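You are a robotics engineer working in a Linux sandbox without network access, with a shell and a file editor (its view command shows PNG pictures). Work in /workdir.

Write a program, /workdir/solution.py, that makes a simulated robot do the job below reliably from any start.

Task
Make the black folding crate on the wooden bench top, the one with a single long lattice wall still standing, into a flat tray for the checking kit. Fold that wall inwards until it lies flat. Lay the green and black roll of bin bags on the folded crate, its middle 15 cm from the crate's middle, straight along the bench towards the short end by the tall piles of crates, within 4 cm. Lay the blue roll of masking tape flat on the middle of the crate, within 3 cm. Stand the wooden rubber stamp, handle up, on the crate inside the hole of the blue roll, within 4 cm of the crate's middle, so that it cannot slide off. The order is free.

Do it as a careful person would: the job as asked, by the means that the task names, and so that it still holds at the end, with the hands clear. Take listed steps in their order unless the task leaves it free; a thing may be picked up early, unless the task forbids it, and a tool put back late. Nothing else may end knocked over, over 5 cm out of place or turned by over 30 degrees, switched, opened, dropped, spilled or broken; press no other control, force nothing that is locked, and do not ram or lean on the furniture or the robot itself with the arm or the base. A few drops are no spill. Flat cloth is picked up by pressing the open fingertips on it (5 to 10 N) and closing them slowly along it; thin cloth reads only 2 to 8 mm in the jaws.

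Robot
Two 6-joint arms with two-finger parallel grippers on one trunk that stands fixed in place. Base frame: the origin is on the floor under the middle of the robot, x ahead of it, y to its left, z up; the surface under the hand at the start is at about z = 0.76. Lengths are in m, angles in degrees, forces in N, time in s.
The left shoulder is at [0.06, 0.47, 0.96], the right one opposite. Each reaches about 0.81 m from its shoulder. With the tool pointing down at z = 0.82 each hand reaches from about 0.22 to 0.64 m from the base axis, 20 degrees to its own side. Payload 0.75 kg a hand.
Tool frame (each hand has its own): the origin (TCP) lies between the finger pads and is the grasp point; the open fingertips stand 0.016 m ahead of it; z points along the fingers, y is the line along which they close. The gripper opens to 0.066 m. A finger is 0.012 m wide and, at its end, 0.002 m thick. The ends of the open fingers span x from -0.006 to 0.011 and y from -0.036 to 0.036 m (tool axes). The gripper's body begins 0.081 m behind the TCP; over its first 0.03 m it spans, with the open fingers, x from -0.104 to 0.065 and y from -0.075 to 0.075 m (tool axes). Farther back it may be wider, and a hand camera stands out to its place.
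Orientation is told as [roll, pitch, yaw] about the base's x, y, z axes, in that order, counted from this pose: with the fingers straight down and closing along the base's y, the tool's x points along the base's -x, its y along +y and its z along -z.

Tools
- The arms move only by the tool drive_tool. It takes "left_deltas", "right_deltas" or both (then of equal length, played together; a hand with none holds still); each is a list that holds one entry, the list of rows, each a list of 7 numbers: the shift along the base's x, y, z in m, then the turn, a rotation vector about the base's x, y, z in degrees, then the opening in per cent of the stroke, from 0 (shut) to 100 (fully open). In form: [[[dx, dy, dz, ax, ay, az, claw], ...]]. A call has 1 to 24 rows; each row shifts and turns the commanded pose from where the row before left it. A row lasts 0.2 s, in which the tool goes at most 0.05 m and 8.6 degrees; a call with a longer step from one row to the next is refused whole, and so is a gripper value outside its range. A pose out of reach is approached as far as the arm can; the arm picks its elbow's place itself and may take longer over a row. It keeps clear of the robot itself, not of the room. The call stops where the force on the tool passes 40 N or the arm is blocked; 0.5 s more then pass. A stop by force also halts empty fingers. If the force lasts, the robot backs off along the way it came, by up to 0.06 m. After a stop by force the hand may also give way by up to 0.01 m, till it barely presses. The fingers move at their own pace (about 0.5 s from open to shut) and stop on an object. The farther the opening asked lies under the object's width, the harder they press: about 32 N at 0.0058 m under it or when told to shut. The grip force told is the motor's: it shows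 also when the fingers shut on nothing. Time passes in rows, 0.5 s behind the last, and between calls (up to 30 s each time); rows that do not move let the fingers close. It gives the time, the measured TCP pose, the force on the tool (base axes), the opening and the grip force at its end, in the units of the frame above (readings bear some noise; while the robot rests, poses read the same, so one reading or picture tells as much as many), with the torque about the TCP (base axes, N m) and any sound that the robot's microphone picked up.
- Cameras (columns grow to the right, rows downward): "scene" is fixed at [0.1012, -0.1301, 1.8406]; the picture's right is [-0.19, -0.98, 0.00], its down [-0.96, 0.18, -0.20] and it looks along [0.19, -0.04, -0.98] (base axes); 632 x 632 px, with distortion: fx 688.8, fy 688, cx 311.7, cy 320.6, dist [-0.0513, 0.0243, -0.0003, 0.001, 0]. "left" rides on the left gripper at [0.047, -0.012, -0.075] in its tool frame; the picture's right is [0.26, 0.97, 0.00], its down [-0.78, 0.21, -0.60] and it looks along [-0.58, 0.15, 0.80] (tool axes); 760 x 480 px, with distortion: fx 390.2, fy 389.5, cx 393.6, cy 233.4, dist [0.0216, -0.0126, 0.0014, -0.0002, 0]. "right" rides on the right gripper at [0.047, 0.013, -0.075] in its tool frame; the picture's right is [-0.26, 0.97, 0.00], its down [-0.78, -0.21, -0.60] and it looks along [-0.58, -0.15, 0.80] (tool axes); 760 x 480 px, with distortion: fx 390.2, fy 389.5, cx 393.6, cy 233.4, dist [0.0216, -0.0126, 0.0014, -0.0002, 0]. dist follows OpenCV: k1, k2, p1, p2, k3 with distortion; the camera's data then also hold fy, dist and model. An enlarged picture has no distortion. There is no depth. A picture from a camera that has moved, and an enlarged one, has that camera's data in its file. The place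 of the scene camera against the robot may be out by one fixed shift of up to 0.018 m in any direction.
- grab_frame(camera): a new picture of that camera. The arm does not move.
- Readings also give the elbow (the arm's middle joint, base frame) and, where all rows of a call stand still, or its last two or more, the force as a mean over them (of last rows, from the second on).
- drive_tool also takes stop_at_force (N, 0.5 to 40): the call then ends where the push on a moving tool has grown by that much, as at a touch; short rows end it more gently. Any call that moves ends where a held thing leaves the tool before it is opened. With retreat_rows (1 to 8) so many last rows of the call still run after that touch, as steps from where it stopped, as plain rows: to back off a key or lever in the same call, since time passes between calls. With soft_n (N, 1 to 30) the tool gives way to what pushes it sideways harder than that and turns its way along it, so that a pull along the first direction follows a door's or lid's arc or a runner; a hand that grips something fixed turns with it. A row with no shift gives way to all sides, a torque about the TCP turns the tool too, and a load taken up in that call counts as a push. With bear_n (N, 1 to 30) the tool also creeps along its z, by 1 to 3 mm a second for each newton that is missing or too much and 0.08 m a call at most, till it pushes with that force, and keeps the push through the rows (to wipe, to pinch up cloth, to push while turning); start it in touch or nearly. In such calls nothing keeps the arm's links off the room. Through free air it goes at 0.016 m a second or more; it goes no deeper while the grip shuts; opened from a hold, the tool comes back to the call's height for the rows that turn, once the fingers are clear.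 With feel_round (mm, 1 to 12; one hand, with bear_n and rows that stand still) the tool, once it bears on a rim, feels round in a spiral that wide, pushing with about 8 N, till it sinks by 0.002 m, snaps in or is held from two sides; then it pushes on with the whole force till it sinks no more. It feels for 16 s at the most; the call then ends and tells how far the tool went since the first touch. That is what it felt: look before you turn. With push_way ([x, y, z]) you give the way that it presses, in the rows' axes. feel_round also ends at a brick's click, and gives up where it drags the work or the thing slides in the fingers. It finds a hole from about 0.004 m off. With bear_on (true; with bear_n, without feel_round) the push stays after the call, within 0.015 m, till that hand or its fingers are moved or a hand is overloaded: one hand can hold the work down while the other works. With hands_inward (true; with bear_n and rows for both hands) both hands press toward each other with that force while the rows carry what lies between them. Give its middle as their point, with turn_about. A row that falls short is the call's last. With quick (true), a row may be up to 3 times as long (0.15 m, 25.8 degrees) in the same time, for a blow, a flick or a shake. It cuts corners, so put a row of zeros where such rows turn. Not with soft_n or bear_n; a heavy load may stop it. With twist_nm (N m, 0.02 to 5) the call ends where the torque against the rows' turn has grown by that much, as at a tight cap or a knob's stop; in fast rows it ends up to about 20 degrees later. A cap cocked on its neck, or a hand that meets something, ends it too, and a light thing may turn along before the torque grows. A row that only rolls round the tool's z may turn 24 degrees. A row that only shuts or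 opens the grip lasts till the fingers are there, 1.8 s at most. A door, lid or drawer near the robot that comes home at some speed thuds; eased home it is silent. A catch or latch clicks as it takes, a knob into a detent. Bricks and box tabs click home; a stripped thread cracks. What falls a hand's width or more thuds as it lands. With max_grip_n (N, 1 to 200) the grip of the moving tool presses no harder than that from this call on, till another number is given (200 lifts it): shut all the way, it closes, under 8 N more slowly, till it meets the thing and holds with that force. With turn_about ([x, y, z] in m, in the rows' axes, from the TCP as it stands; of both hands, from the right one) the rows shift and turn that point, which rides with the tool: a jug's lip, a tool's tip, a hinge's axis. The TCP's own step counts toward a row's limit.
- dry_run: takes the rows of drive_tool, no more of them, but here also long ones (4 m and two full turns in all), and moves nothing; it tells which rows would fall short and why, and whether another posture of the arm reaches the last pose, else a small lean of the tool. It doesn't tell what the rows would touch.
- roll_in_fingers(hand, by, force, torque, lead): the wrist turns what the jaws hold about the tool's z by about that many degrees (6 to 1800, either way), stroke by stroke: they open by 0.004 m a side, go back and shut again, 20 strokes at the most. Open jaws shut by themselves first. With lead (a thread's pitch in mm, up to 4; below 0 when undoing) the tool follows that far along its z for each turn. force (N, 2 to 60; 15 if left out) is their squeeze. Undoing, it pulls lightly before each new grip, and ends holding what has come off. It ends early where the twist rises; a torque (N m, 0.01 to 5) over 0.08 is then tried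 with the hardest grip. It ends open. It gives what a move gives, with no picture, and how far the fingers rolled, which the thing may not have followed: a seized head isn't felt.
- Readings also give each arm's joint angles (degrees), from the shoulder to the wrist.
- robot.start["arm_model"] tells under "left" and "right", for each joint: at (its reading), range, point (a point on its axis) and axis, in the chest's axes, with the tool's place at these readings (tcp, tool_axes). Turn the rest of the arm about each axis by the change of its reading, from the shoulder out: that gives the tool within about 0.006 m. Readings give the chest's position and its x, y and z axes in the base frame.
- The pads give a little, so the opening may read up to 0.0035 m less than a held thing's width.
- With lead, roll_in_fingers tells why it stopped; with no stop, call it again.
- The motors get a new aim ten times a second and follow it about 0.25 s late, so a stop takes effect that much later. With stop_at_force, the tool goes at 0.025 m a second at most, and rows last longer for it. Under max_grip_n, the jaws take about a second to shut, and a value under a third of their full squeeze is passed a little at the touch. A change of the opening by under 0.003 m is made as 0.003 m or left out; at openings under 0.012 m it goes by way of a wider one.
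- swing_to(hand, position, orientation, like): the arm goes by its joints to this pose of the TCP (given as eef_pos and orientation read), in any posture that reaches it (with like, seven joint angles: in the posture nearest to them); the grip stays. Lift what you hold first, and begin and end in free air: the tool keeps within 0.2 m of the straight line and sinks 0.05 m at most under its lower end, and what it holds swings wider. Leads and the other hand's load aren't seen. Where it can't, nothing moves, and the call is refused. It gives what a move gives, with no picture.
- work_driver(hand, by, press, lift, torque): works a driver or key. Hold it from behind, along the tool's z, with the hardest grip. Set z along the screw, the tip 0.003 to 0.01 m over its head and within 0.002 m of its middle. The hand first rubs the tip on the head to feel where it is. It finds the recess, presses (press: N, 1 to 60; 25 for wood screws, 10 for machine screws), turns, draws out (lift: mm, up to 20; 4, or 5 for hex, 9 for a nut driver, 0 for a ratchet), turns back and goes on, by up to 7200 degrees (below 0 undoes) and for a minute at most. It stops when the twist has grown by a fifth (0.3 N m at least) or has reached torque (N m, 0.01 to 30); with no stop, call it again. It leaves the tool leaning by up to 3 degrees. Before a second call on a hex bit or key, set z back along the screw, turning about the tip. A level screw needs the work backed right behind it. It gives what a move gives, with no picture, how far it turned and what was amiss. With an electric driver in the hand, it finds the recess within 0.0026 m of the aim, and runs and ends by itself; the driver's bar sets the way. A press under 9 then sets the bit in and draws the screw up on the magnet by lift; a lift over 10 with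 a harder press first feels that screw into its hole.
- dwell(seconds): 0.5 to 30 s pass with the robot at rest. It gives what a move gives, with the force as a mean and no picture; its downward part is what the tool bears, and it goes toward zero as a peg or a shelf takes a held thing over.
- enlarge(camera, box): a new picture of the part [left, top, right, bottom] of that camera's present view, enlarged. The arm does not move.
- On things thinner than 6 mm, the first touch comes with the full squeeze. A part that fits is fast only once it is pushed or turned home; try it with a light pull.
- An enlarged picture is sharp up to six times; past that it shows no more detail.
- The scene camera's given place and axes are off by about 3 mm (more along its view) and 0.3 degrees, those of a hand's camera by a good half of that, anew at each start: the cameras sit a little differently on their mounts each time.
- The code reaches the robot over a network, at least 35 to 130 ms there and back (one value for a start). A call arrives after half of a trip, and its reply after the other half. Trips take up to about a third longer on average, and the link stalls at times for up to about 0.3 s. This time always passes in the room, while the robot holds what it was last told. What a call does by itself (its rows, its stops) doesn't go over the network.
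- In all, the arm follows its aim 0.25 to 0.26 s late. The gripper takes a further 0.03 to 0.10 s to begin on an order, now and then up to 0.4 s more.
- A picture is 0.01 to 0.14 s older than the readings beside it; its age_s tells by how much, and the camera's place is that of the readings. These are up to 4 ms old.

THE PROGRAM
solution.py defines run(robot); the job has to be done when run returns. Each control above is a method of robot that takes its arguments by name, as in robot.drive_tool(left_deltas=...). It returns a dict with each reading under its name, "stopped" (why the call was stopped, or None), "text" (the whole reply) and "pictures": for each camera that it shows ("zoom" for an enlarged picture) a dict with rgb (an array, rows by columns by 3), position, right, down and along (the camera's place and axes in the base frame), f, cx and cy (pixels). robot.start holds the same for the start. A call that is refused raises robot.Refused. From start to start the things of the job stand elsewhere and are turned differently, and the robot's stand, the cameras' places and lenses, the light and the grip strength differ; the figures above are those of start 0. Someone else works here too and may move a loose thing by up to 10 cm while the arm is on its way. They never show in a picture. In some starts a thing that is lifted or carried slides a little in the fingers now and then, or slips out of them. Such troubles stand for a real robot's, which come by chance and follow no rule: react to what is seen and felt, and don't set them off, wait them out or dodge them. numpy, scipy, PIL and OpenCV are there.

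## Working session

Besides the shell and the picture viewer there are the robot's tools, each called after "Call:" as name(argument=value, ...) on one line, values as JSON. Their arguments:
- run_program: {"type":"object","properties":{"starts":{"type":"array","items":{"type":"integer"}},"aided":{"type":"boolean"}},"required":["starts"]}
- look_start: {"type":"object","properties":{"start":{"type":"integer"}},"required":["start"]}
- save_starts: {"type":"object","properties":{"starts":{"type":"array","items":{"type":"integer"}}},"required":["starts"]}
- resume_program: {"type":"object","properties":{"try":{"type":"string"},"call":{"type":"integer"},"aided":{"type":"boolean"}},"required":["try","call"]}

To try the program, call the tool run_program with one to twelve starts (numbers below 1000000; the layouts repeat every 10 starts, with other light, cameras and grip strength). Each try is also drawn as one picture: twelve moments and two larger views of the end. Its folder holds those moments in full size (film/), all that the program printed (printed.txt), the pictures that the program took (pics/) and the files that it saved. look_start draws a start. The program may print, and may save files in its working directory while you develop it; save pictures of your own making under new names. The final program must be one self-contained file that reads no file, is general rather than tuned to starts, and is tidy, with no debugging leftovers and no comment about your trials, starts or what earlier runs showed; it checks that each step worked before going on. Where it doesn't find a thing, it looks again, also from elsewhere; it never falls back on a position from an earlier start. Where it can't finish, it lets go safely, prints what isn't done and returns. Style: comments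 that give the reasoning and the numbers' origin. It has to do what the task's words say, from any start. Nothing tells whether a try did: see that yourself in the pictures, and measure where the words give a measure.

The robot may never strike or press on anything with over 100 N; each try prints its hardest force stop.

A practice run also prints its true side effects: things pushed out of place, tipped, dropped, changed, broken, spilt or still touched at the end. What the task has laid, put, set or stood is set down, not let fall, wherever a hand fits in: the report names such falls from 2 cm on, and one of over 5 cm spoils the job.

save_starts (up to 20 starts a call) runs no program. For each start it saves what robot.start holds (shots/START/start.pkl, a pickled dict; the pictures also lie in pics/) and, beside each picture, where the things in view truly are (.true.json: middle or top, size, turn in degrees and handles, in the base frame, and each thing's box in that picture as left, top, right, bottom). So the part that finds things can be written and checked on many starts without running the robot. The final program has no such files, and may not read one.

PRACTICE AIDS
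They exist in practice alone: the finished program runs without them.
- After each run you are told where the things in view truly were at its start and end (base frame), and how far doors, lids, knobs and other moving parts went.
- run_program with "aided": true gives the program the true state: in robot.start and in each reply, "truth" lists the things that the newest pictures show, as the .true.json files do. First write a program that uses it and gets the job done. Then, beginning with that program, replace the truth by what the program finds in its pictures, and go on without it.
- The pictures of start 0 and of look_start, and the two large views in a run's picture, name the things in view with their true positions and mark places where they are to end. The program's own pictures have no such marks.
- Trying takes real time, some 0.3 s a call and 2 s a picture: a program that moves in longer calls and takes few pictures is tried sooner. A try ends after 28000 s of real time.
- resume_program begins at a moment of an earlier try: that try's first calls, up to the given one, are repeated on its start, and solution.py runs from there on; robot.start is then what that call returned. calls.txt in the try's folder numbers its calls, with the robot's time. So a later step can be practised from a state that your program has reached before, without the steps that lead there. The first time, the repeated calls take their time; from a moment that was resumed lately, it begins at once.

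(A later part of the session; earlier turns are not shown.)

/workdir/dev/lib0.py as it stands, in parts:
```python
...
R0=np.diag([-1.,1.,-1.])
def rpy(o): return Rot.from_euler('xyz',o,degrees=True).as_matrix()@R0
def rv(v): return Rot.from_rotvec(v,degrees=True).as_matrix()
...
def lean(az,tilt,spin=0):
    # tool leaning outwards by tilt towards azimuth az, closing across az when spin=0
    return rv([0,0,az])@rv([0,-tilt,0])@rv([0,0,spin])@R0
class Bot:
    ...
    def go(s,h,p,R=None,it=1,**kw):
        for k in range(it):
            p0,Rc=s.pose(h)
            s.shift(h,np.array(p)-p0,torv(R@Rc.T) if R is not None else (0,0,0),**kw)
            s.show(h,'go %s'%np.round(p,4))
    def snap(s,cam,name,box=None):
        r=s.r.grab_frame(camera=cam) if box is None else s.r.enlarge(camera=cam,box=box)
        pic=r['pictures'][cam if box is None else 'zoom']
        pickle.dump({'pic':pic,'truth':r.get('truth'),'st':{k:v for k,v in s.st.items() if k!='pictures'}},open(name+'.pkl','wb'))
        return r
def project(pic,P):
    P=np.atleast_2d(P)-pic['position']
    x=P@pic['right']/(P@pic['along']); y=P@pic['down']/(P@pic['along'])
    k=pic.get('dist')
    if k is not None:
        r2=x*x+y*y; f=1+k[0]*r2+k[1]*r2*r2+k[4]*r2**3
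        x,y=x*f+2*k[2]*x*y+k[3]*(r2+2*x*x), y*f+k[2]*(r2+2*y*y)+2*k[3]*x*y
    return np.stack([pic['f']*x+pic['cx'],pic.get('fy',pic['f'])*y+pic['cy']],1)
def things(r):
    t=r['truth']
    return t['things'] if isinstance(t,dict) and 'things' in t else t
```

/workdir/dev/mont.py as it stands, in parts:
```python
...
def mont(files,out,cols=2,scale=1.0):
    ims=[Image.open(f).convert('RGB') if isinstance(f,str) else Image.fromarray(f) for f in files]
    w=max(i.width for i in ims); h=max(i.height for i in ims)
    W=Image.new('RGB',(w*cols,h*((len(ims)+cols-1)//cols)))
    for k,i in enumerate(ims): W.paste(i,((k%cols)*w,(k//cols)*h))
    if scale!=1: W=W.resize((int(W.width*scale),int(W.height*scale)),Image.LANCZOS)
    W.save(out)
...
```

```bash
cd /workdir; cat > dev/t.py <<'EOF'
from kin import *
for s in (2,4,5,6,7,8,9):
    o=[]
    for k,name in (('tamp','rubber stamp'),('tape','masking tape'),('bags','roll of bin bags')):
        v=[]
        for n in ('grip','lift','over','touch'):
            d=pickle.load(open(f'runs/006_start{s}/{k}_{n}.pkl','rb'))
            t=[t for t in d['truth'] if t['name']==name]
            if not t: v.append(np.zeros(3)*np.nan); continue
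            R=rpy(d['st']['right_orientation'])
            v.append(R.T@(np.array(t[0]['centre'])-d['st']['right_eef_pos']))
        o.append(k+' '+' '.join('(%.0f %.0f %.0f)'%tuple(x*1000) for x in v))
    print(s,' | '.join(o))
EOF
python3 dev/t.py; grep -h "^fork\|^off" runs/006_start[457]/log.txt | sed 's/; bags.*|/ /' | cut -c1-75 | awk 'NR%7==4||NR%7==5||NR%7==6||NR%7==0'
```

```text
2 tamp (5 -3 16) (4 -3 15) (6 -1 16) (6 -4 16) | tape (8 -54 4) (7 -53 3) (8 -53 3) (9 -55 2) | bags (-1 -3 -1) (-2 -3 -1) (-19 -4 40) (-16 -8 43)
4 tamp (1 1 14) (1 1 13) (2 1 14) (2 1 14) | tape (4 -44 8) (5 -44 9) (5 -45 8) (5 -44 8) | bags (1 1 0) (1 1 1) (2 1 1) (1 1 -0)
5 tamp (5 4 16) (6 3 16) (4 4 16) (4 5 16) | tape (4 -38 7) (3 -39 7) (1 -37 9) (1 -36 8) | bags (-1 4 -1) (-0 4 -1) (0 5 -1) (-1 5 -1)
6 tamp (5 2 16) (5 2 16) (6 3 16) (6 3 15) | tape (5 -41 7) (5 -42 7) (6 -42 8) (5 -41 8) | bags (0 1 -0) (0 2 -0) (0 2 -1) (-0 3 -3)
7 tamp (6 -3 16) (6 -3 17) (6 -5 16) (6 -5 17) | tape (10 -51 4) (10 -51 4) (10 -52 6) (9 -52 5) | bags (-2 -2 0) (2 -2 17) (1 -4 18) (-4 -4 -5)
8 tamp (5 3 16) (5 3 16) (5 4 16) (5 4 16) | tape (1 -37 11) (0 -38 11) (0 -37 12) (-0 -35 11) | bags (-3 4 -2) (-2 4 -1) (-3 5 -1) (-2 6 -2)
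9 tamp (6 -4 16) (6 -4 17) (6 -5 17) (6 -4 15) | tape (8 -50 8) (7 -51 7) (8 -50 8) (8 -49 7) | bags (-1 -2 -0) (-1 -2 0) (-2 -3 0) (-2 -4 -0)
fork 20 31.8 flap 20.7  [0.3693, -0.1891, 0.8569] [33.2, -0.2, 90.1] F [-14
fork 8 33.3 flap 9.1  [0.3763, -0.1896, 0.8288] [33.1, 0.1, 90.1] F [-14.3,
fork 0 34.6 flap -0.0  [0.3815, -0.1891, 0.8088] [33.2, 0.2, 90.1] F [-15.7
off 36.4 flap -0.0  [0.3939, -0.1869, 0.8091] [32.9, 0.0, 90.1] F [-19.0, -
fork 20 32.3 flap 18.9  [0.3162, -0.1496, 0.8545] [32.8, 0.0, 90.1] F [-12.
fork 8 33.7 flap 8.3  [0.3228, -0.15, 0.8294] [33.0, -0.1, 90.2] F [-11.4, 
fork 0 35.0 flap 0.2  [0.3255, -0.1505, 0.8101] [33.0, 0.0, 90.2] F [-11.0,
off 36.8 flap -0.0  [0.3372, -0.149, 0.8107] [32.8, -0.2, 90.0] F [-14.4, -
fork 20 33.4 flap 20.5  [0.3569, -0.1783, 0.855] [32.8, -0.4, 90.4] F [-14.
fork 8 34.9 flap 8.8  [0.3644, -0.1784, 0.8268] [33.2, 0.0, 89.8] F [-13.0,
fork 0 36.2 flap 1.2  [0.3673, -0.1773, 0.8087] [33.5, 0.2, 90.0] F [-14.9,
off 38.1 flap -0.0  [0.3788, -0.1746, 0.8111] [32.9, 0.0, 90.2] F [-18.1, -
```

```bash
cd /workdir
cat > dev/e5.py <<'EOF'
Bot.show=lambda *a: None
def run(robot):
    b=Bot(robot); h='right'
    T={t['name']:t for t in things(robot.start)}
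    c=np.array(T['folding crate']['centre']); c[2]=0
    b.go('left',[0.33,0.42,1.08],rpy([0,0,0]))
    for i,(p,R) in enumerate([([0.06,-0.10,0.99],lean(0,0)),([0.04,-0.02,0.98],lean(40,10)),([0.0,0.0,1.0],lean(70,0)),([0.05,-0.15,1.0],lean(-20,0))]):
        b.go(h,c+p,R); b.snap(h,'cal%d'%i)
    sc=robot.start['pictures']['scene']
    P=np.array([0.40,-0.02,1.15])
    for i,(sp,cl) in enumerate([(0,100),(0,0),(90,100),(-90,30)]):
        R=rv([0,0,53])@rv([0,-80,0])@rv([0,0,sp])@R0
        b.go(h,P,R,it=2,claw=cl); b.snap(h,'fing%d'%i)
        u,v=project(sc,P-0.07*R[:,2])[0]; w=0.14*sc['f']/(sc['position'][2]-P[2])
        b.snap('scene','side%d'%i,[int(max(0,u-w)),int(max(0,v-w)),int(min(632,u+w)),int(min(632,v+w))])
EOF
cat dev/lib0.py dev/e5.py > solution.py
```

```text
(no output)
```

Call:
run_program(starts=[4], aided=true)

```text
start 4: the program ran to its end; ended at 31 s after 26 calls; force stops 0; side effects: none; picture: runs/007_start4/film.png
truly, at the start (base frame, m): side flap middle [0.255, -0.139, 0.858], turned to 90.0 degrees (shut 0.0, open 90.0); roll of bin bags middle [0.56, -0.32, 0.829], turned 0.0 degrees; folding crate middle [0.44, -0.139, 0.782], turned -90.0 degrees; masking tape middle [0.545, 0.011, 0.815], turned -90.0 degrees; rubber stamp middle [0.56, -0.139, 0.841], turned -90.0 degrees; end flap middle [0.44, 0.064, 0.777], turned to -0.0 degrees (shut 0.0, open 90.0); release bar middle [0.44, 0.003, 0.78], slid to -0.0 (shut 0.0, open 0.007); red tape scrap middle [0.561, 0.171, 0.766], its own corners [[0.587, 0.199, 0.781], [0.526, 0.154, 0.76], [0.535, 0.141, 0.76], [0.594, 0.194, 0.767]], 90% lying open; side flap middle [0.545, -0.139, 0.794], turned to -0.0 degrees (shut 0.0, open 90.0); end flap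 middle [0.44, -0.343, 0.777], turned to -0.0 degrees (shut 0.0, open 90.0); release bar middle [0.44, -0.281, 0.78], slid to -0.0 (shut 0.0, open 0.007); spent backing paper middle [0.575, 0.329, 0.772], its own corners [[0.541, 0.437, 0.76], [0.511, 0.31, 0.801], [0.588, 0.298, 0.805], [0.619, 0.44, 0.761]], 52% lying open
truly, at the end (base frame, m): side flap middle [0.255, -0.139, 0.858], turned to 90.0 degrees (shut 0.0, open 90.0); roll of bin bags middle [0.56, -0.32, 0.829], turned 0.0 degrees; folding crate middle [0.44, -0.139, 0.782], turned -90.0 degrees; masking tape middle [0.545, 0.011, 0.815], turned -90.0 degrees; rubber stamp middle [0.56, -0.139, 0.841], turned -90.0 degrees; marker pen middle [0.4, 0.5, 0.769], turned 0.0 degrees; release bar middle [0.44, 0.003, 0.78], slid to -0.0 (shut 0.0, open 0.007); end flap middle [0.44, 0.064, 0.777], turned to -0.0 degrees (shut 0.0, open 90.0); clamshell lid middle [0.78, 0.06, 1.109], turned to 179.4 degrees (shut 0.0, open 180.0); clamshell lid middle [0.78, 0.06, 1.103], turned to 179.4 degrees (shut 0.0, open 180.0); clamshell lid middle [0.78, 0.06, 1.097], turned to 179.5 degrees (shut 0.0, open 180.0); clamshell lid middle [0.78, 0.061, 1.091], turned to 179.9 degrees (shut 0.0, open 180.0); clamshell lid middle [0.78, 0.061, 1.085], turned to 179.9 degrees (shut 0.0, open 180.0); clamshell lid middle [0.78, 0.061, 1.079], turned to 179.9 degrees (shut 0.0, open 180.0); clamshell lid middle [0.78, 0.061, 1.073], turned to 180.0 degrees (shut 0.0, open 180.0); clamshell lid middle [0.78, 0.061, 1.067], turned to 180.0 degrees (shut 0.0, open 180.0)
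truly, parts that move: side flap turns from 0 (shut) to 90 (open) degrees: 90 at the start, 90 to 90 on the way, 90 at the end; end flap turns from 0 (shut) to 90 (open) degrees: -0 at the start, -0 to -0 on the way, -0 at the end; release bar slides from 0 (shut) to 7 (open) mm: -0 at the start, -0 to -0 on the way, -0 at the end; side flap turns from 0 (shut) to 90 (open) degrees: -0 at the start, -0 to -0 on the way, -0 at the end; end flap turns from 0 (shut) to 90 (open) degrees: -0 at the start, -0 to -0 on the way, -0 at the end; side flap turns from 0 (shut) to 90 (open) degrees: 90 at the start, 90 to 90 on the way, 90 at the end; end flap turns from 0 (shut) to 90 (open) degrees: -0 at the start, -0 to -0 on the way, -0 at the end; labelled clamshell lid turns from 0 (shut) to 180 (open) degrees: 180.6 at the start, 180.6 to 180.6 on the way, 180.6 at the end
```

```bash
cd /workdir; ls; ls dev runs; cat dev/lib0.py
```

```text
dev
pics
runs
shots
solution.py
start0
dev:
calib.py
e1.py
e2.py
e3.py
e4.py
e5.py
fit.py
fit2.py
kin.py
lib0.py
mont.py
rect.py
short.py
t.py

runs:
002_start0
003_start0
004_start0
005_start1
006_start2
006_start3
006_start4
006_start5
006_start6
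006_start7
006_start8
006_start9
007_start4
import numpy as np, cv2, pickle, time
from scipy.spatial.transform import Rotation as Rot
R0=np.diag([-1.,1.,-1.])
def rpy(o): return Rot.from_euler('xyz',o,degrees=True).as_matrix()@R0
def rv(v): return Rot.from_rotvec(v,degrees=True).as_matrix()
def torv(R): return Rot.from_matrix(R).as_rotvec(degrees=True)
def lean(az,tilt,spin=0):
    # tool leaning outwards by tilt towards azimuth az, closing across az when spin=0
    return rv([0,0,az])@rv([0,-tilt,0])@rv([0,0,spin])@R0
class Bot:
    def __init__(s,robot):
        s.r=robot; s.st=robot.start; s.claw={'left':100,'right':100}; s.log=[]
    def pose(s,h): return np.array(s.st[h+'_eef_pos']),rpy(s.st[h+'_orientation'])
    def show(s,h,tag=''):
        st=s.st
        print(tag,'t',st['time_s'],st[h+'_eef_pos'],st[h+'_orientation'],'F',st[h+'_wrist_force'],'w',st[h+'_gripper_width'],st[h+'_gripper_force'],'q',st[h+'_joint angles'],st['stopped'])
    def rows(s,h,rows,**kw):
        for i in range(0,len(rows),24):
            s.st=s.r.drive_tool(**{h+'_deltas':[[[float(x) for x in r] for r in rows[i:i+24]]]},**kw)
            if s.st['stopped']: break
        return s.st
    def shift(s,h,d,w=(0,0,0),step=0.035,turn=7,claw=None,**kw):
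        if claw is not None: s.claw[h]=claw
        d=np.array(d,float); w=np.array(w,float)
        n=int(max(1,np.ceil(np.linalg.norm(d)/step),np.ceil(np.linalg.norm(w)/turn)))
        return s.rows(h,[[*(d/n),*(w/n),s.claw[h]]]*n,**kw)
    def go(s,h,p,R=None,it=1,**kw):
        for k in range(it):
            p0,Rc=s.pose(h)
            s.shift(h,np.array(p)-p0,torv(R@Rc.T) if R is not None else (0,0,0),**kw)
            s.show(h,'go %s'%np.round(p,4))
    def snap(s,cam,name,box=None):
        r=s.r.grab_frame(camera=cam) if box is None else s.r.enlarge(camera=cam,box=box)
        pic=r['pictures'][cam if box is None else 'zoom']
        pickle.dump({'pic':pic,'truth':r.get('truth'),'st':{k:v for k,v in s.st.items() if k!='pictures'}},open(name+'.pkl','wb'))
        return r
def project(pic,P):
    P=np.atleast_2d(P)-pic['position']
    x=P@pic['right']/(P@pic['along']); y=P@pic['down']/(P@pic['along'])
    k=pic.get('dist')
    if k is not None:
        r2=x*x+y*y; f=1+k[0]*r2+k[1]*r2*r2+k[4]*r2**3
        x,y=x*f+2*k[2]*x*y+k[3]*(r2+2*x*x), y*f+k[2]*(r2+2*y*y)+2*k[3]*x*y
    return np.stack([pic['f']*x+pic['cx'],pic.get('fy',pic['f'])*y+pic['cy']],1)
def things(r):
    t=r['truth']
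    return t['things'] if isinstance(t,dict) and 'things' in t else t
```

```bash
cd /workdir; cat dev/fit.py dev/fit2.py dev/kin.py dev/rect.py dev/mont.py
```

```text
import sys; sys.path.insert(0,'dev')
from lib0 import *
from scipy.optimize import least_squares
from scipy.spatial import cKDTree
from scipy import ndimage
from mont import mont
np.set_printoptions(precision=4,suppress=True,linewidth=160)
ZH=0.790
FAR=np.array([[0.1162+0.0211*(j-1.5),g+0.011*k,ZH] for g in(-0.2193,-0.0731,0.0731,0.2193) for k in range(-3,4) for j in range(4)])
NEAR=FAR*[-1,1,1]
def moved(pic,x,about):
    R=Rot.from_rotvec(x[3:6]).as_matrix(); q=dict(pic)
    q['position']=about+R@(pic['position']-about)+x[:3]
    for k in('right','down','along'): q[k]=R@pic[k]
    return q
def plan(pic,z,ext,res):
    xs=np.arange(ext[0],ext[1],res); ys=np.arange(ext[2],ext[3],res)
    X,Y=np.meshgrid(xs,ys,indexing='ij')
    P=np.stack([X,Y,0*X+z],-1).reshape(-1,3)
    uv=project(pic,P).astype(np.float32).reshape(*X.shape,2)
    D=P-pic['position']; ok=((D@pic['along'])>0.6*np.linalg.norm(D,axis=1)).reshape(X.shape)
    h,w=pic['rgb'].shape[:2]
    ok&=(uv[...,0]>1)&(uv[...,0]<w-2)&(uv[...,1]>1)&(uv[...,1]<h-2)
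    return cv2.remap(pic['rgb'],uv[...,0],uv[...,1],cv2.INTER_LINEAR),ok,P.reshape(*X.shape,3)
def slots(pic,c,res=0.001):
    im,ok,P=plan(pic,ZH,(c[0]-0.22,c[0]+0.22,c[1]-0.32,c[1]+0.32),res)
    g=np.log(im.astype(np.float32).mean(2)+8)
    mid=cv2.blur(g,(3,11)); side=cv2.blur(g,(3,11)); end=cv2.blur(g,(5,3))
    s=np.minimum(np.minimum(np.roll(side,5,1)+np.roll(side,6,1),np.roll(side,-5,1)+np.roll(side,-6,1))/2,
                 np.minimum(np.roll(end,10,0)+np.roll(end,11,0),np.roll(end,-10,0)+np.roll(end,-11,0))/2)-mid
    s=cv2.GaussianBlur(s,(0,0),1.0)
    s[cv2.erode(ok.astype(np.uint8),np.ones((23,13),np.uint8))==0]=0
    pk=(s==cv2.dilate(s,np.ones((15,7),np.uint8)))&(s>0.10)
    return P[pk],s[pk],im,pk
if __name__=='__main__':
    ims=[]
    for f in ['002_start0/z_crate','002_start0/a','002_start0/b','002_start0/c','002_start0/d','002_start0/f']:
        d=pickle.load(open(f'runs/{f}.pkl','rb'))
        P,s,im,pk=slots(d['pic'],[0.432,-0.145])
        for (i,j),v in zip(np.argwhere(pk),s): cv2.circle(im,(int(j),int(i)),2,(255,int(255*min(1,v*2)),0),-1)
        ims.append(im[::-1,::-1].copy())
    mont(ims,'pics/a.png',2)
from fit import *
import itertools
def incrate(pic,c,yaw=0):
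    R=rv([0,0,-yaw]); q=dict(pic); q['position']=R@(pic['position']-[c[0],c[1],0])
    for k in('right','down','along'): q[k]=R@pic[k]
    return q
def hit(o,D,z): return o+D*((z-o[2])/D[:,2])[:,None]
def vote(pic,about,model,rot=(-6,-4,-2,0,2,4,6),yaws=(-6,-4,-2,0,2,4,6),dzs=(-0.012,-0.006,0,0.006,0.012),reach=0.03):
    P,s,_,_=slots(pic,[0,0]); keep=np.argsort(-s)[:200]; P,s=P[keep],np.minimum(s[keep],0.4)/0.4
    res=0.001; n=int(reach/res); pad=0.6
    L=np.zeros((1200,1200),np.float32); ij=np.round((model[:,:2]+pad)/res).astype(int); L[ij[:,0],ij[:,1]]=1
    L=cv2.GaussianBlur(L,(0,0),sigmaX=1.3,sigmaY=2.2); L/=L.max()
    win=np.lib.stride_tricks.sliding_window_view(L,(2*n+1,2*n+1))[:,:,::2,::1]
    D=P-pic['position']; out=[]
    for a in itertools.product(rot,rot,yaws):
        R=rv(a); o=about+R@(pic['position']-about)
        for dz in dzs:
            Q=hit(o+[0,0,dz],D@R.T,ZH); ij=np.clip(np.round((Q[:,:2]+pad)/res).astype(int)-n,0,1199-2*n)
            S=np.tensordot(s.astype(np.float32),win[ij[:,0],ij[:,1]],1); k=np.unravel_index(S.argmax(),S.shape)
            out.append((S[k],(2*k[0]-n)*res,(k[1]-n)*res,dz,*np.radians(a)))
    out=np.array(out); out=out[np.argsort(-out[:,0])]
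    tree=cKDTree(model[:,:2]); best=[]
    def pts(x):
        R=Rot.from_rotvec(x[3:]).as_matrix(); return hit(about+R@(pic['position']-about)+x[:3],D@R.T,ZH)[:,:2]
    for h in out[:12]:
        x=h[1:]
        for it in range(3):
            d,k=tree.query(pts(x)); m=d<0.004
            x=least_squares(lambda x:np.r_[((pts(x)[m]-model[k[m],:2])/[0.0015,0.0008]).ravel(),x[:3]/0.015,x[3:]/0.07],x,loss='soft_l1').x
        d,k=tree.query(pts(x)); best.append((np.sum(s*np.exp(-(d/0.002)**2)),(d<0.0025).sum(),x))
    best.sort(key=lambda b:-b[0]); return best
def outline():
    E=[]
    def seg(a,b,n):
        a,b=np.array(a,float),np.array(b,float); t=(b-a)/np.linalg.norm(b-a)
        for u in (np.arange(n)+0.5)/n: E.append(np.r_[a+(b-a)*u,t])
    for x,y,z in FAR:
        for s in(-1,1):
            seg([x-0.007,y+s*0.003,z],[x+0.007,y+s*0.003,z],2); seg([x+s*0.0075,y-0.003,z],[x+s*0.0075,y+0.003,z],1)
    for x in(0.035,0.046,0.166,0.177): seg([x,-0.29,0.802],[x,0.29,0.802],58)
    return np.array(E)
if __name__=='__main__':
    ims=[]
    for f in ['002_start0/z_crate','002_start0/a','002_start0/b','002_start0/c','002_start0/d','002_start0/e','002_start0/f','004_start0/a','004_start0/b']:
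        d=pickle.load(open(f'runs/{f}.pkl','rb')); c=[0.432,-0.145]
        pic=incrate(d['pic'],c); t0=time.time()
        if 'z_' in f: about=pic['position']; b=vote(pic,about,FAR,rot=(0,),yaws=(-2,-1,0,1,2),dzs=(-0.02,0,0.02))
        else: about=np.array(d['st']['right_eef_pos'])-[*c,0]; b=vote(pic,about,FAR)
        x=b[0][2]
        print(f,d['st']['right_orientation'],'score %.1f n %d'%b[0][:2],np.round(x[:3]*1000,1),np.round(np.degrees(x[3:]),1),[round(k[0]) for k in b],'%.1fs'%(time.time()-t0))
        q=moved(pic,x,about); im=cv2.resize(pic['rgb'],None,fx=2,fy=2)
        for u,v in project(q,outline()[:,:3]):
            if abs(u)<2000 and abs(v)<2000: cv2.circle(im,(int(2*u+0.5),int(2*v+0.5)),2,(255,0,0),-1)
        ims.append(im)
    mont([ims[2],ims[3],ims[5],ims[7]],'pics/a.png',2,0.6)
from fit2 import *
def fk(m,q):
    R=np.eye(3); t=np.zeros(3); ax=[];pt=[]
    for a,p,d in zip(m['axis'],m['point'],np.array(q)-m['at']):
        a=np.array(a); p=np.array(p)+[0,0,0.96]
        ax.append(R@a); pt.append(R@p+t)
        Q=rv(a*d); t=R@(p-Q@p)+t; R=R@Q
    return R@(np.array(m['tcp'])+[0,0,0.96])+t,np.array(ax),np.array(pt)
def jac(m,q):
    p,ax,pt=fk(m,q); J=np.r_[np.cross(ax,p-pt).T,ax.T]; return J[:,[0,1,3,4,5,6]]
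def refine(pic,about,model,x0,sig):
    P,s,_,_=slots(moved(pic,x0,about),[0,0]); q=moved(pic,x0,about); R0_=Rot.from_rotvec(x0[3:]).as_matrix()
    D=(P-q['position'])@R0_; D=D[s>0.15]; tree=cKDTree(model[:,:2])
    def pts(x):
        R=Rot.from_rotvec(x[3:]).as_matrix(); return hit(about+R@(pic['position']-about)+x[:3],D@R.T,ZH)[:,:2]
    best=None
    for dx,dy in itertools.product((-0.006,-0.003,0,0.003,0.006),(-0.004,0,0.004)):
        x=x0+[dx,dy,0,0,0,0]
        for it in range(3):
            d,k=tree.query(pts(x)); m=d<0.0035
            r=least_squares(lambda x:np.r_[((pts(x)[m]-model[k[m],:2])/[0.001,0.0006]).ravel(),(x-x0)/sig],x,loss='soft_l1'); x=r.x
        d,k=tree.query(pts(x)); sc=np.sum(np.exp(-(d/0.002)**2))-0.5*np.sum(((x-x0)/sig)**2)
        if best is None or sc>best[0]: best=(sc,(d<0.002).sum(),x,r.jac.T@r.jac-np.diag(1/sig**2))
    return best
if __name__=='__main__':
  for s in (2,3,5,8,9):
    m=pickle.load(open(f'shots/{s}/start.pkl','rb'))['arm_model']['right']; rows=[]
    for n in ['cal0','cal1','wall','forked','tamp_far','tamp_hover','tamp_at','tamp_over','tamp_left','tape_far','tape_hover','tape_left','bags_hover','bags_over','bags_left']:
        d=pickle.load(open(f'runs/006_start{s}/{n}.pkl','rb'))
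        t=[t for t in d['truth'] if t['name']=='folding crate'][0]; c=t['centre'][:2]
        pic=incrate(d['pic'],c); about=np.array(d['st']['right_eef_pos'])-[*c,0]
        model=FAR if n in('cal0','cal1','wall') else np.r_[FAR,NEAR]
        if n=='cal0': x0=vote(pic,about,model,reach=0.02)[0][2]
        b=refine(pic,about,model,x0,np.r_[[0.005]*3,[0.03]*3]); rows.append((n,b[1],b[2],b[3],jac(m,d['st']['right_joint angles'])))
    rows=[r for r in rows if r[1]>=14]
    A=sum(r[4].T@np.diag([1e6/4]*3+[1e4]*3)@r[4] for r in rows); g=sum(r[4].T@np.diag([1e6/4]*3+[1e4]*3)@r[2] for r in rows)
    dq=np.linalg.solve(A,g); print(s,'dq',np.round(np.degrees(dq),1))
    f=lambda x:'(%s|%s)'%(' '.join('%.0f'%v for v in x[:3]*1000),' '.join('%.1f'%v for v in np.degrees(x[3:])))
    if s in(2,8): 
        for r in rows: print('   ',r[0],r[1],f(r[2]),'res',f(r[2]-r[4]@dq))
    X=np.array([r[2] for r in rows]); print('  sd const',f(X.std(0)),'sd joint',f(np.sqrt(np.mean([(r[2]-r[4]@dq)**2 for r in rows],0))))
import sys; sys.path.insert(0,'dev')
from lib0 import *
from mont import mont
def ortho(pic,c,z,res=0.0005,ext=(-0.23,0.23,-0.33,0.33),yaw=0):
    xs=np.arange(ext[1],ext[0],-res); ys=np.arange(ext[3],ext[2],-res)
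    X,Y=np.meshgrid(xs,ys,indexing='ij')
    P=np.stack([X,Y,0*X],-1).reshape(-1,3)@rv([0,0,yaw]).T+[c[0],c[1],z]
    uv=project(pic,P).astype(np.float32).reshape(*X.shape,2)
    return cv2.remap(pic['rgb'],uv[...,0],uv[...,1],cv2.INTER_CUBIC)
if __name__=='__main__':
    L=lambda n: pickle.load(open(f'runs/002_start0/{n}.pkl','rb'))
    c=[0.432,-0.145]
    ims=[ortho(L(n)['pic'],c,0.797,0.001) for n in ['z_crate','a','b','c','d','e']]
    for im in ims:
        cv2.rectangle(im,(30,30),(630,430),(255,0,0),1); cv2.drawMarker(im,(330,110),(255,0,0)); cv2.drawMarker(im,(180,125),(255,0,0))
    mont(ims,'pics/a.png',2)
import sys
from PIL import Image
def mont(files,out,cols=2,scale=1.0):
    ims=[Image.open(f).convert('RGB') if isinstance(f,str) else Image.fromarray(f) for f in files]
    w=max(i.width for i in ims); h=max(i.height for i in ims)
    W=Image.new('RGB',(w*cols,h*((len(ims)+cols-1)//cols)))
    for k,i in enumerate(ims): W.paste(i,((k%cols)*w,(k//cols)*h))
    if scale!=1: W=W.resize((int(W.width*scale),int(W.height*scale)),Image.LANCZOS)
    W.save(out)
if __name__=='__main__': mont(sys.argv[4:],sys.argv[1],int(sys.argv[2]),float(sys.argv[3]))
```

```bash
cd /workdir; cat dev/e4.py; cat dev/e5.py; ls runs/007_start4
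```

```text
def state(b,tag=''):
    r=b.r.grab_frame(camera='scene'); T=things(r)
    st=b.st;h='right'
    o=[]
    for t in T:
        if t['name']=='side flap' and t['axis'][1]<0: o.append('flap %.1f'%t['now'])
        if t['name'] in('folding crate','masking tape','rubber stamp','roll of bin bags'): o.append('%s %s %d/%d'%(t['name'].split()[-1],t['centre'],t['yaw'],t['tilt']))
    open('log.txt','a').write(' '.join(map(str,[tag,st['time_s'],'; '.join(o),'|',st[h+'_eef_pos'],st[h+'_orientation'],'F',st[h+'_wrist_force'],st[h+'_gripper_width'],st[h+'_gripper_force'],st['stopped'] or '', [l for l in b.st['text'].split('\n') if 'hear' in l] or '']))+'\n')
    return {t['name']:t for t in T}
Bot.show=lambda *a: None
def run(robot):
    b=Bot(robot); h='right'
    T={t['name']:t for t in things(robot.start)}
    c=np.array(T['folding crate']['centre']); c[2]=0
    def zooms(tag):
        sc=robot.start['pictures']['scene']
        for i,(dx,dy,w) in enumerate([(0,0,0.36),(0.05,0.15,0.2),(0.05,-0.15,0.2)]):
            u,v=project(sc,c+[dx,dy,0.8])[0]; w=w*sc['f']/(sc['position'][2]-0.8)
            b.snap('scene',f'{tag}{i}',[int(max(0,u-w)),int(max(0,v-w)),int(min(632,u+w)),int(min(632,v+w))])
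    b.go('left',[0.33,0.42,1.08],rpy([0,0,0]))
    b.go(h,[0.22,-0.60,1.10],lean(0,0)); zooms('up')
    y=-0.05
    b.go(h,c+[-0.05,y,1.0],lean(0,0),it=1);b.snap(h,'cal0')
    b.go(h,c+[-0.185,y,1.0],lean(90,0),it=2);b.snap(h,'cal1')
    b.go(h,c+[-0.185,y,0.897],lean(90,0),it=2); b.snap(h,'wall'); state(b,'at wall')
    b.shift(h,[0,0,0],claw=0); state(b,'grip')
    H=c+[-0.177,y,0.786]
    p,_=b.pose(h)
    b.rows(h,[[0,0,0,0,0,0,0]]*8+[[0,0,0,0,1.5,0,0]]*14,bear_n=22,turn_about=list(H-p)); state(b,'bear')
    p,R=b.pose(h); b.shift(h,-0.006*R[:,2]); state(b,'ease')
    p,_=b.pose(h)
    b.rows(h,[[0,0,0,0,2.5,0,0]]*5,turn_about=list(H-p)); state(b,'turn')
    p,R=b.pose(h); n=rv([0,33,0])@[1,0,0]; z=rv([0,33,0])@[0,0,-1]
    b.rows(h,[[*(-n*0.025/8),0,0,0,24+76*(k+1)/8] for k in range(8)]); b.claw[h]=100; state(b,'fork')
    Rf=rv([0,33,0])@lean(90,0)
    def fork(th,d): return H+0.142*np.array([np.cos(np.radians(th)),0,np.sin(np.radians(th))])+(d-0.016)*z-0.033*n
    for th,d in((52,0.025),(35,0.018),(20,0.014),(8,0.011),(0,0.009)):
        b.go(h,fork(th,d),Rf,step=0.008); state(b,'fork %d'%th)
    b.snap(h,'forked')
    b.shift(h,[0.012,0,0.002],step=0.003); state(b,'off')
    b.shift(h,-z*0.06); state(b,'out')
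    b.shift(h,[0,0,0.08])
    b.go(h,[0.25,-0.58,1.08],lean(0,0)); zooms('down')
    def carry(name,grip,R,goal,dz,opening,rel,lift=0.015,hover=0.07):
        T=state(b,'before '+name); z=R[:,2]
        g=grip(T[name])
        b.go(h,g-0.10*z+[0,0,0.03],R,claw=100); b.snap(h,name[-4:]+'_far')
        b.go(h,g-hover*z,R,it=2,claw=opening); b.snap(h,name[-4:]+'_hover')
        T=state(b,'hover'); g2=grip(T[name]) if name in T else g
        if np.linalg.norm(g2-g)>0.003:
            print('MOVED',name,g,g2); g=g2; b.go(h,g-hover*z,R,it=2)
        b.go(h,g,R,it=2,step=0.015); b.snap(h,name[-4:]+'_at'); state(b,'at')
        b.shift(h,[0,0,0],claw=0); state(b,'grip'); b.snap(h,name[-4:]+'_grip')
        p,_=b.pose(h)
        b.go(h,p+[0,0,lift],R,it=3,step=0.01); state(b,'lift'); b.snap(h,name[-4:]+'_lift')
        d=goal-np.array(T[name]['centre']); d[2]=0
        if name=='masking tape':
            lift=0.058; b.go(h,p+d*(1-0.11/np.linalg.norm(d))+[0,0,0.015],R,step=0.015); b.go(h,p+d*(1-0.11/np.linalg.norm(d))+[0,0,lift],R,it=2,step=0.015)
        b.go(h,p+d+[0,0,lift],R,it=2,step=0.015); state(b,'over'); b.snap(h,name[-4:]+'_over')
        b.go(h,p+d+[0,0,dz+0.006],R,it=1,step=0.008); state(b,'near')
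        b.go(h,p+d+[0,0,dz-0.001],R,it=2,step=0.004); state(b,'touch'); b.snap(h,name[-4:]+'_touch')
        b.shift(h,[0,0,0],claw=rel); state(b,'open')
        b.shift(h,-z*0.05,step=0.012); b.shift(h,[0,0,0.05]); state(b,'clear'); b.snap(h,name[-4:]+'_left')
    carry('rubber stamp',lambda t:np.array(t['centre'])+[0,0,0.019],lean(35,15),c,-0.034,100,85)
    carry('masking tape',lambda t:np.array(t['centre'])+rv([0,0,135])@[0.047,0,0.009],lean(45,33),c,0,65,42)
    carry('roll of bin bags',lambda t:np.array(t['centre'])+[0,0,0.002],lean(0,10),c+[0,-0.15,0],0,100,100)
    b.go(h,[0.25,-0.58,1.08],lean(0,0)); zooms('end'); state(b,'end')
Bot.show=lambda *a: None
def run(robot):
    b=Bot(robot); h='right'
    T={t['name']:t for t in things(robot.start)}
    c=np.array(T['folding crate']['centre']); c[2]=0
    b.go('left',[0.33,0.42,1.08],rpy([0,0,0]))
    for i,(p,R) in enumerate([([0.06,-0.10,0.99],lean(0,0)),([0.04,-0.02,0.98],lean(40,10)),([0.0,0.0,1.0],lean(70,0)),([0.05,-0.15,1.0],lean(-20,0))]):
        b.go(h,c+p,R); b.snap(h,'cal%d'%i)
    sc=robot.start['pictures']['scene']
    P=np.array([0.40,-0.02,1.15])
    for i,(sp,cl) in enumerate([(0,100),(0,0),(90,100),(-90,30)]):
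        R=rv([0,0,53])@rv([0,-80,0])@rv([0,0,sp])@R0
        b.go(h,P,R,it=2,claw=cl); b.snap(h,'fing%d'%i)
        u,v=project(sc,P-0.07*R[:,2])[0]; w=0.14*sc['f']/(sc['position'][2]-P[2])
        b.snap('scene','side%d'%i,[int(max(0,u-w)),int(max(0,v-w)),int(min(632,u+w)),int(min(632,v+w))])
cal0.pkl
cal1.pkl
cal2.pkl
cal3.pkl
calls.txt
film
film.png
fing0.pkl
fing1.pkl
fing2.pkl
fing3.pkl
pics
printed.txt
side0.pkl
side1.pkl
side2.pkl
side3.pkl
solution.py
```

```bash
cd /workdir; cat > dev/t.py <<'E'
import sys; sys.path.insert(0,'dev')
from lib0 import *
from mont import mont
L=lambda n: pickle.load(open(f'runs/007_start4/{n}.pkl','rb'))
mont([L('cal%d'%i)['pic']['rgb'] for i in range(4)]+[L('fing%d'%i)['pic']['rgb'] for i in (0,1)],'pics/a.png',2,0.9)
mont([L('side%d'%i)['pic']['rgb'] for i in range(4)],'pics/b.png',2,1)
E
python3 dev/t.py
```

```text
(no output)
```

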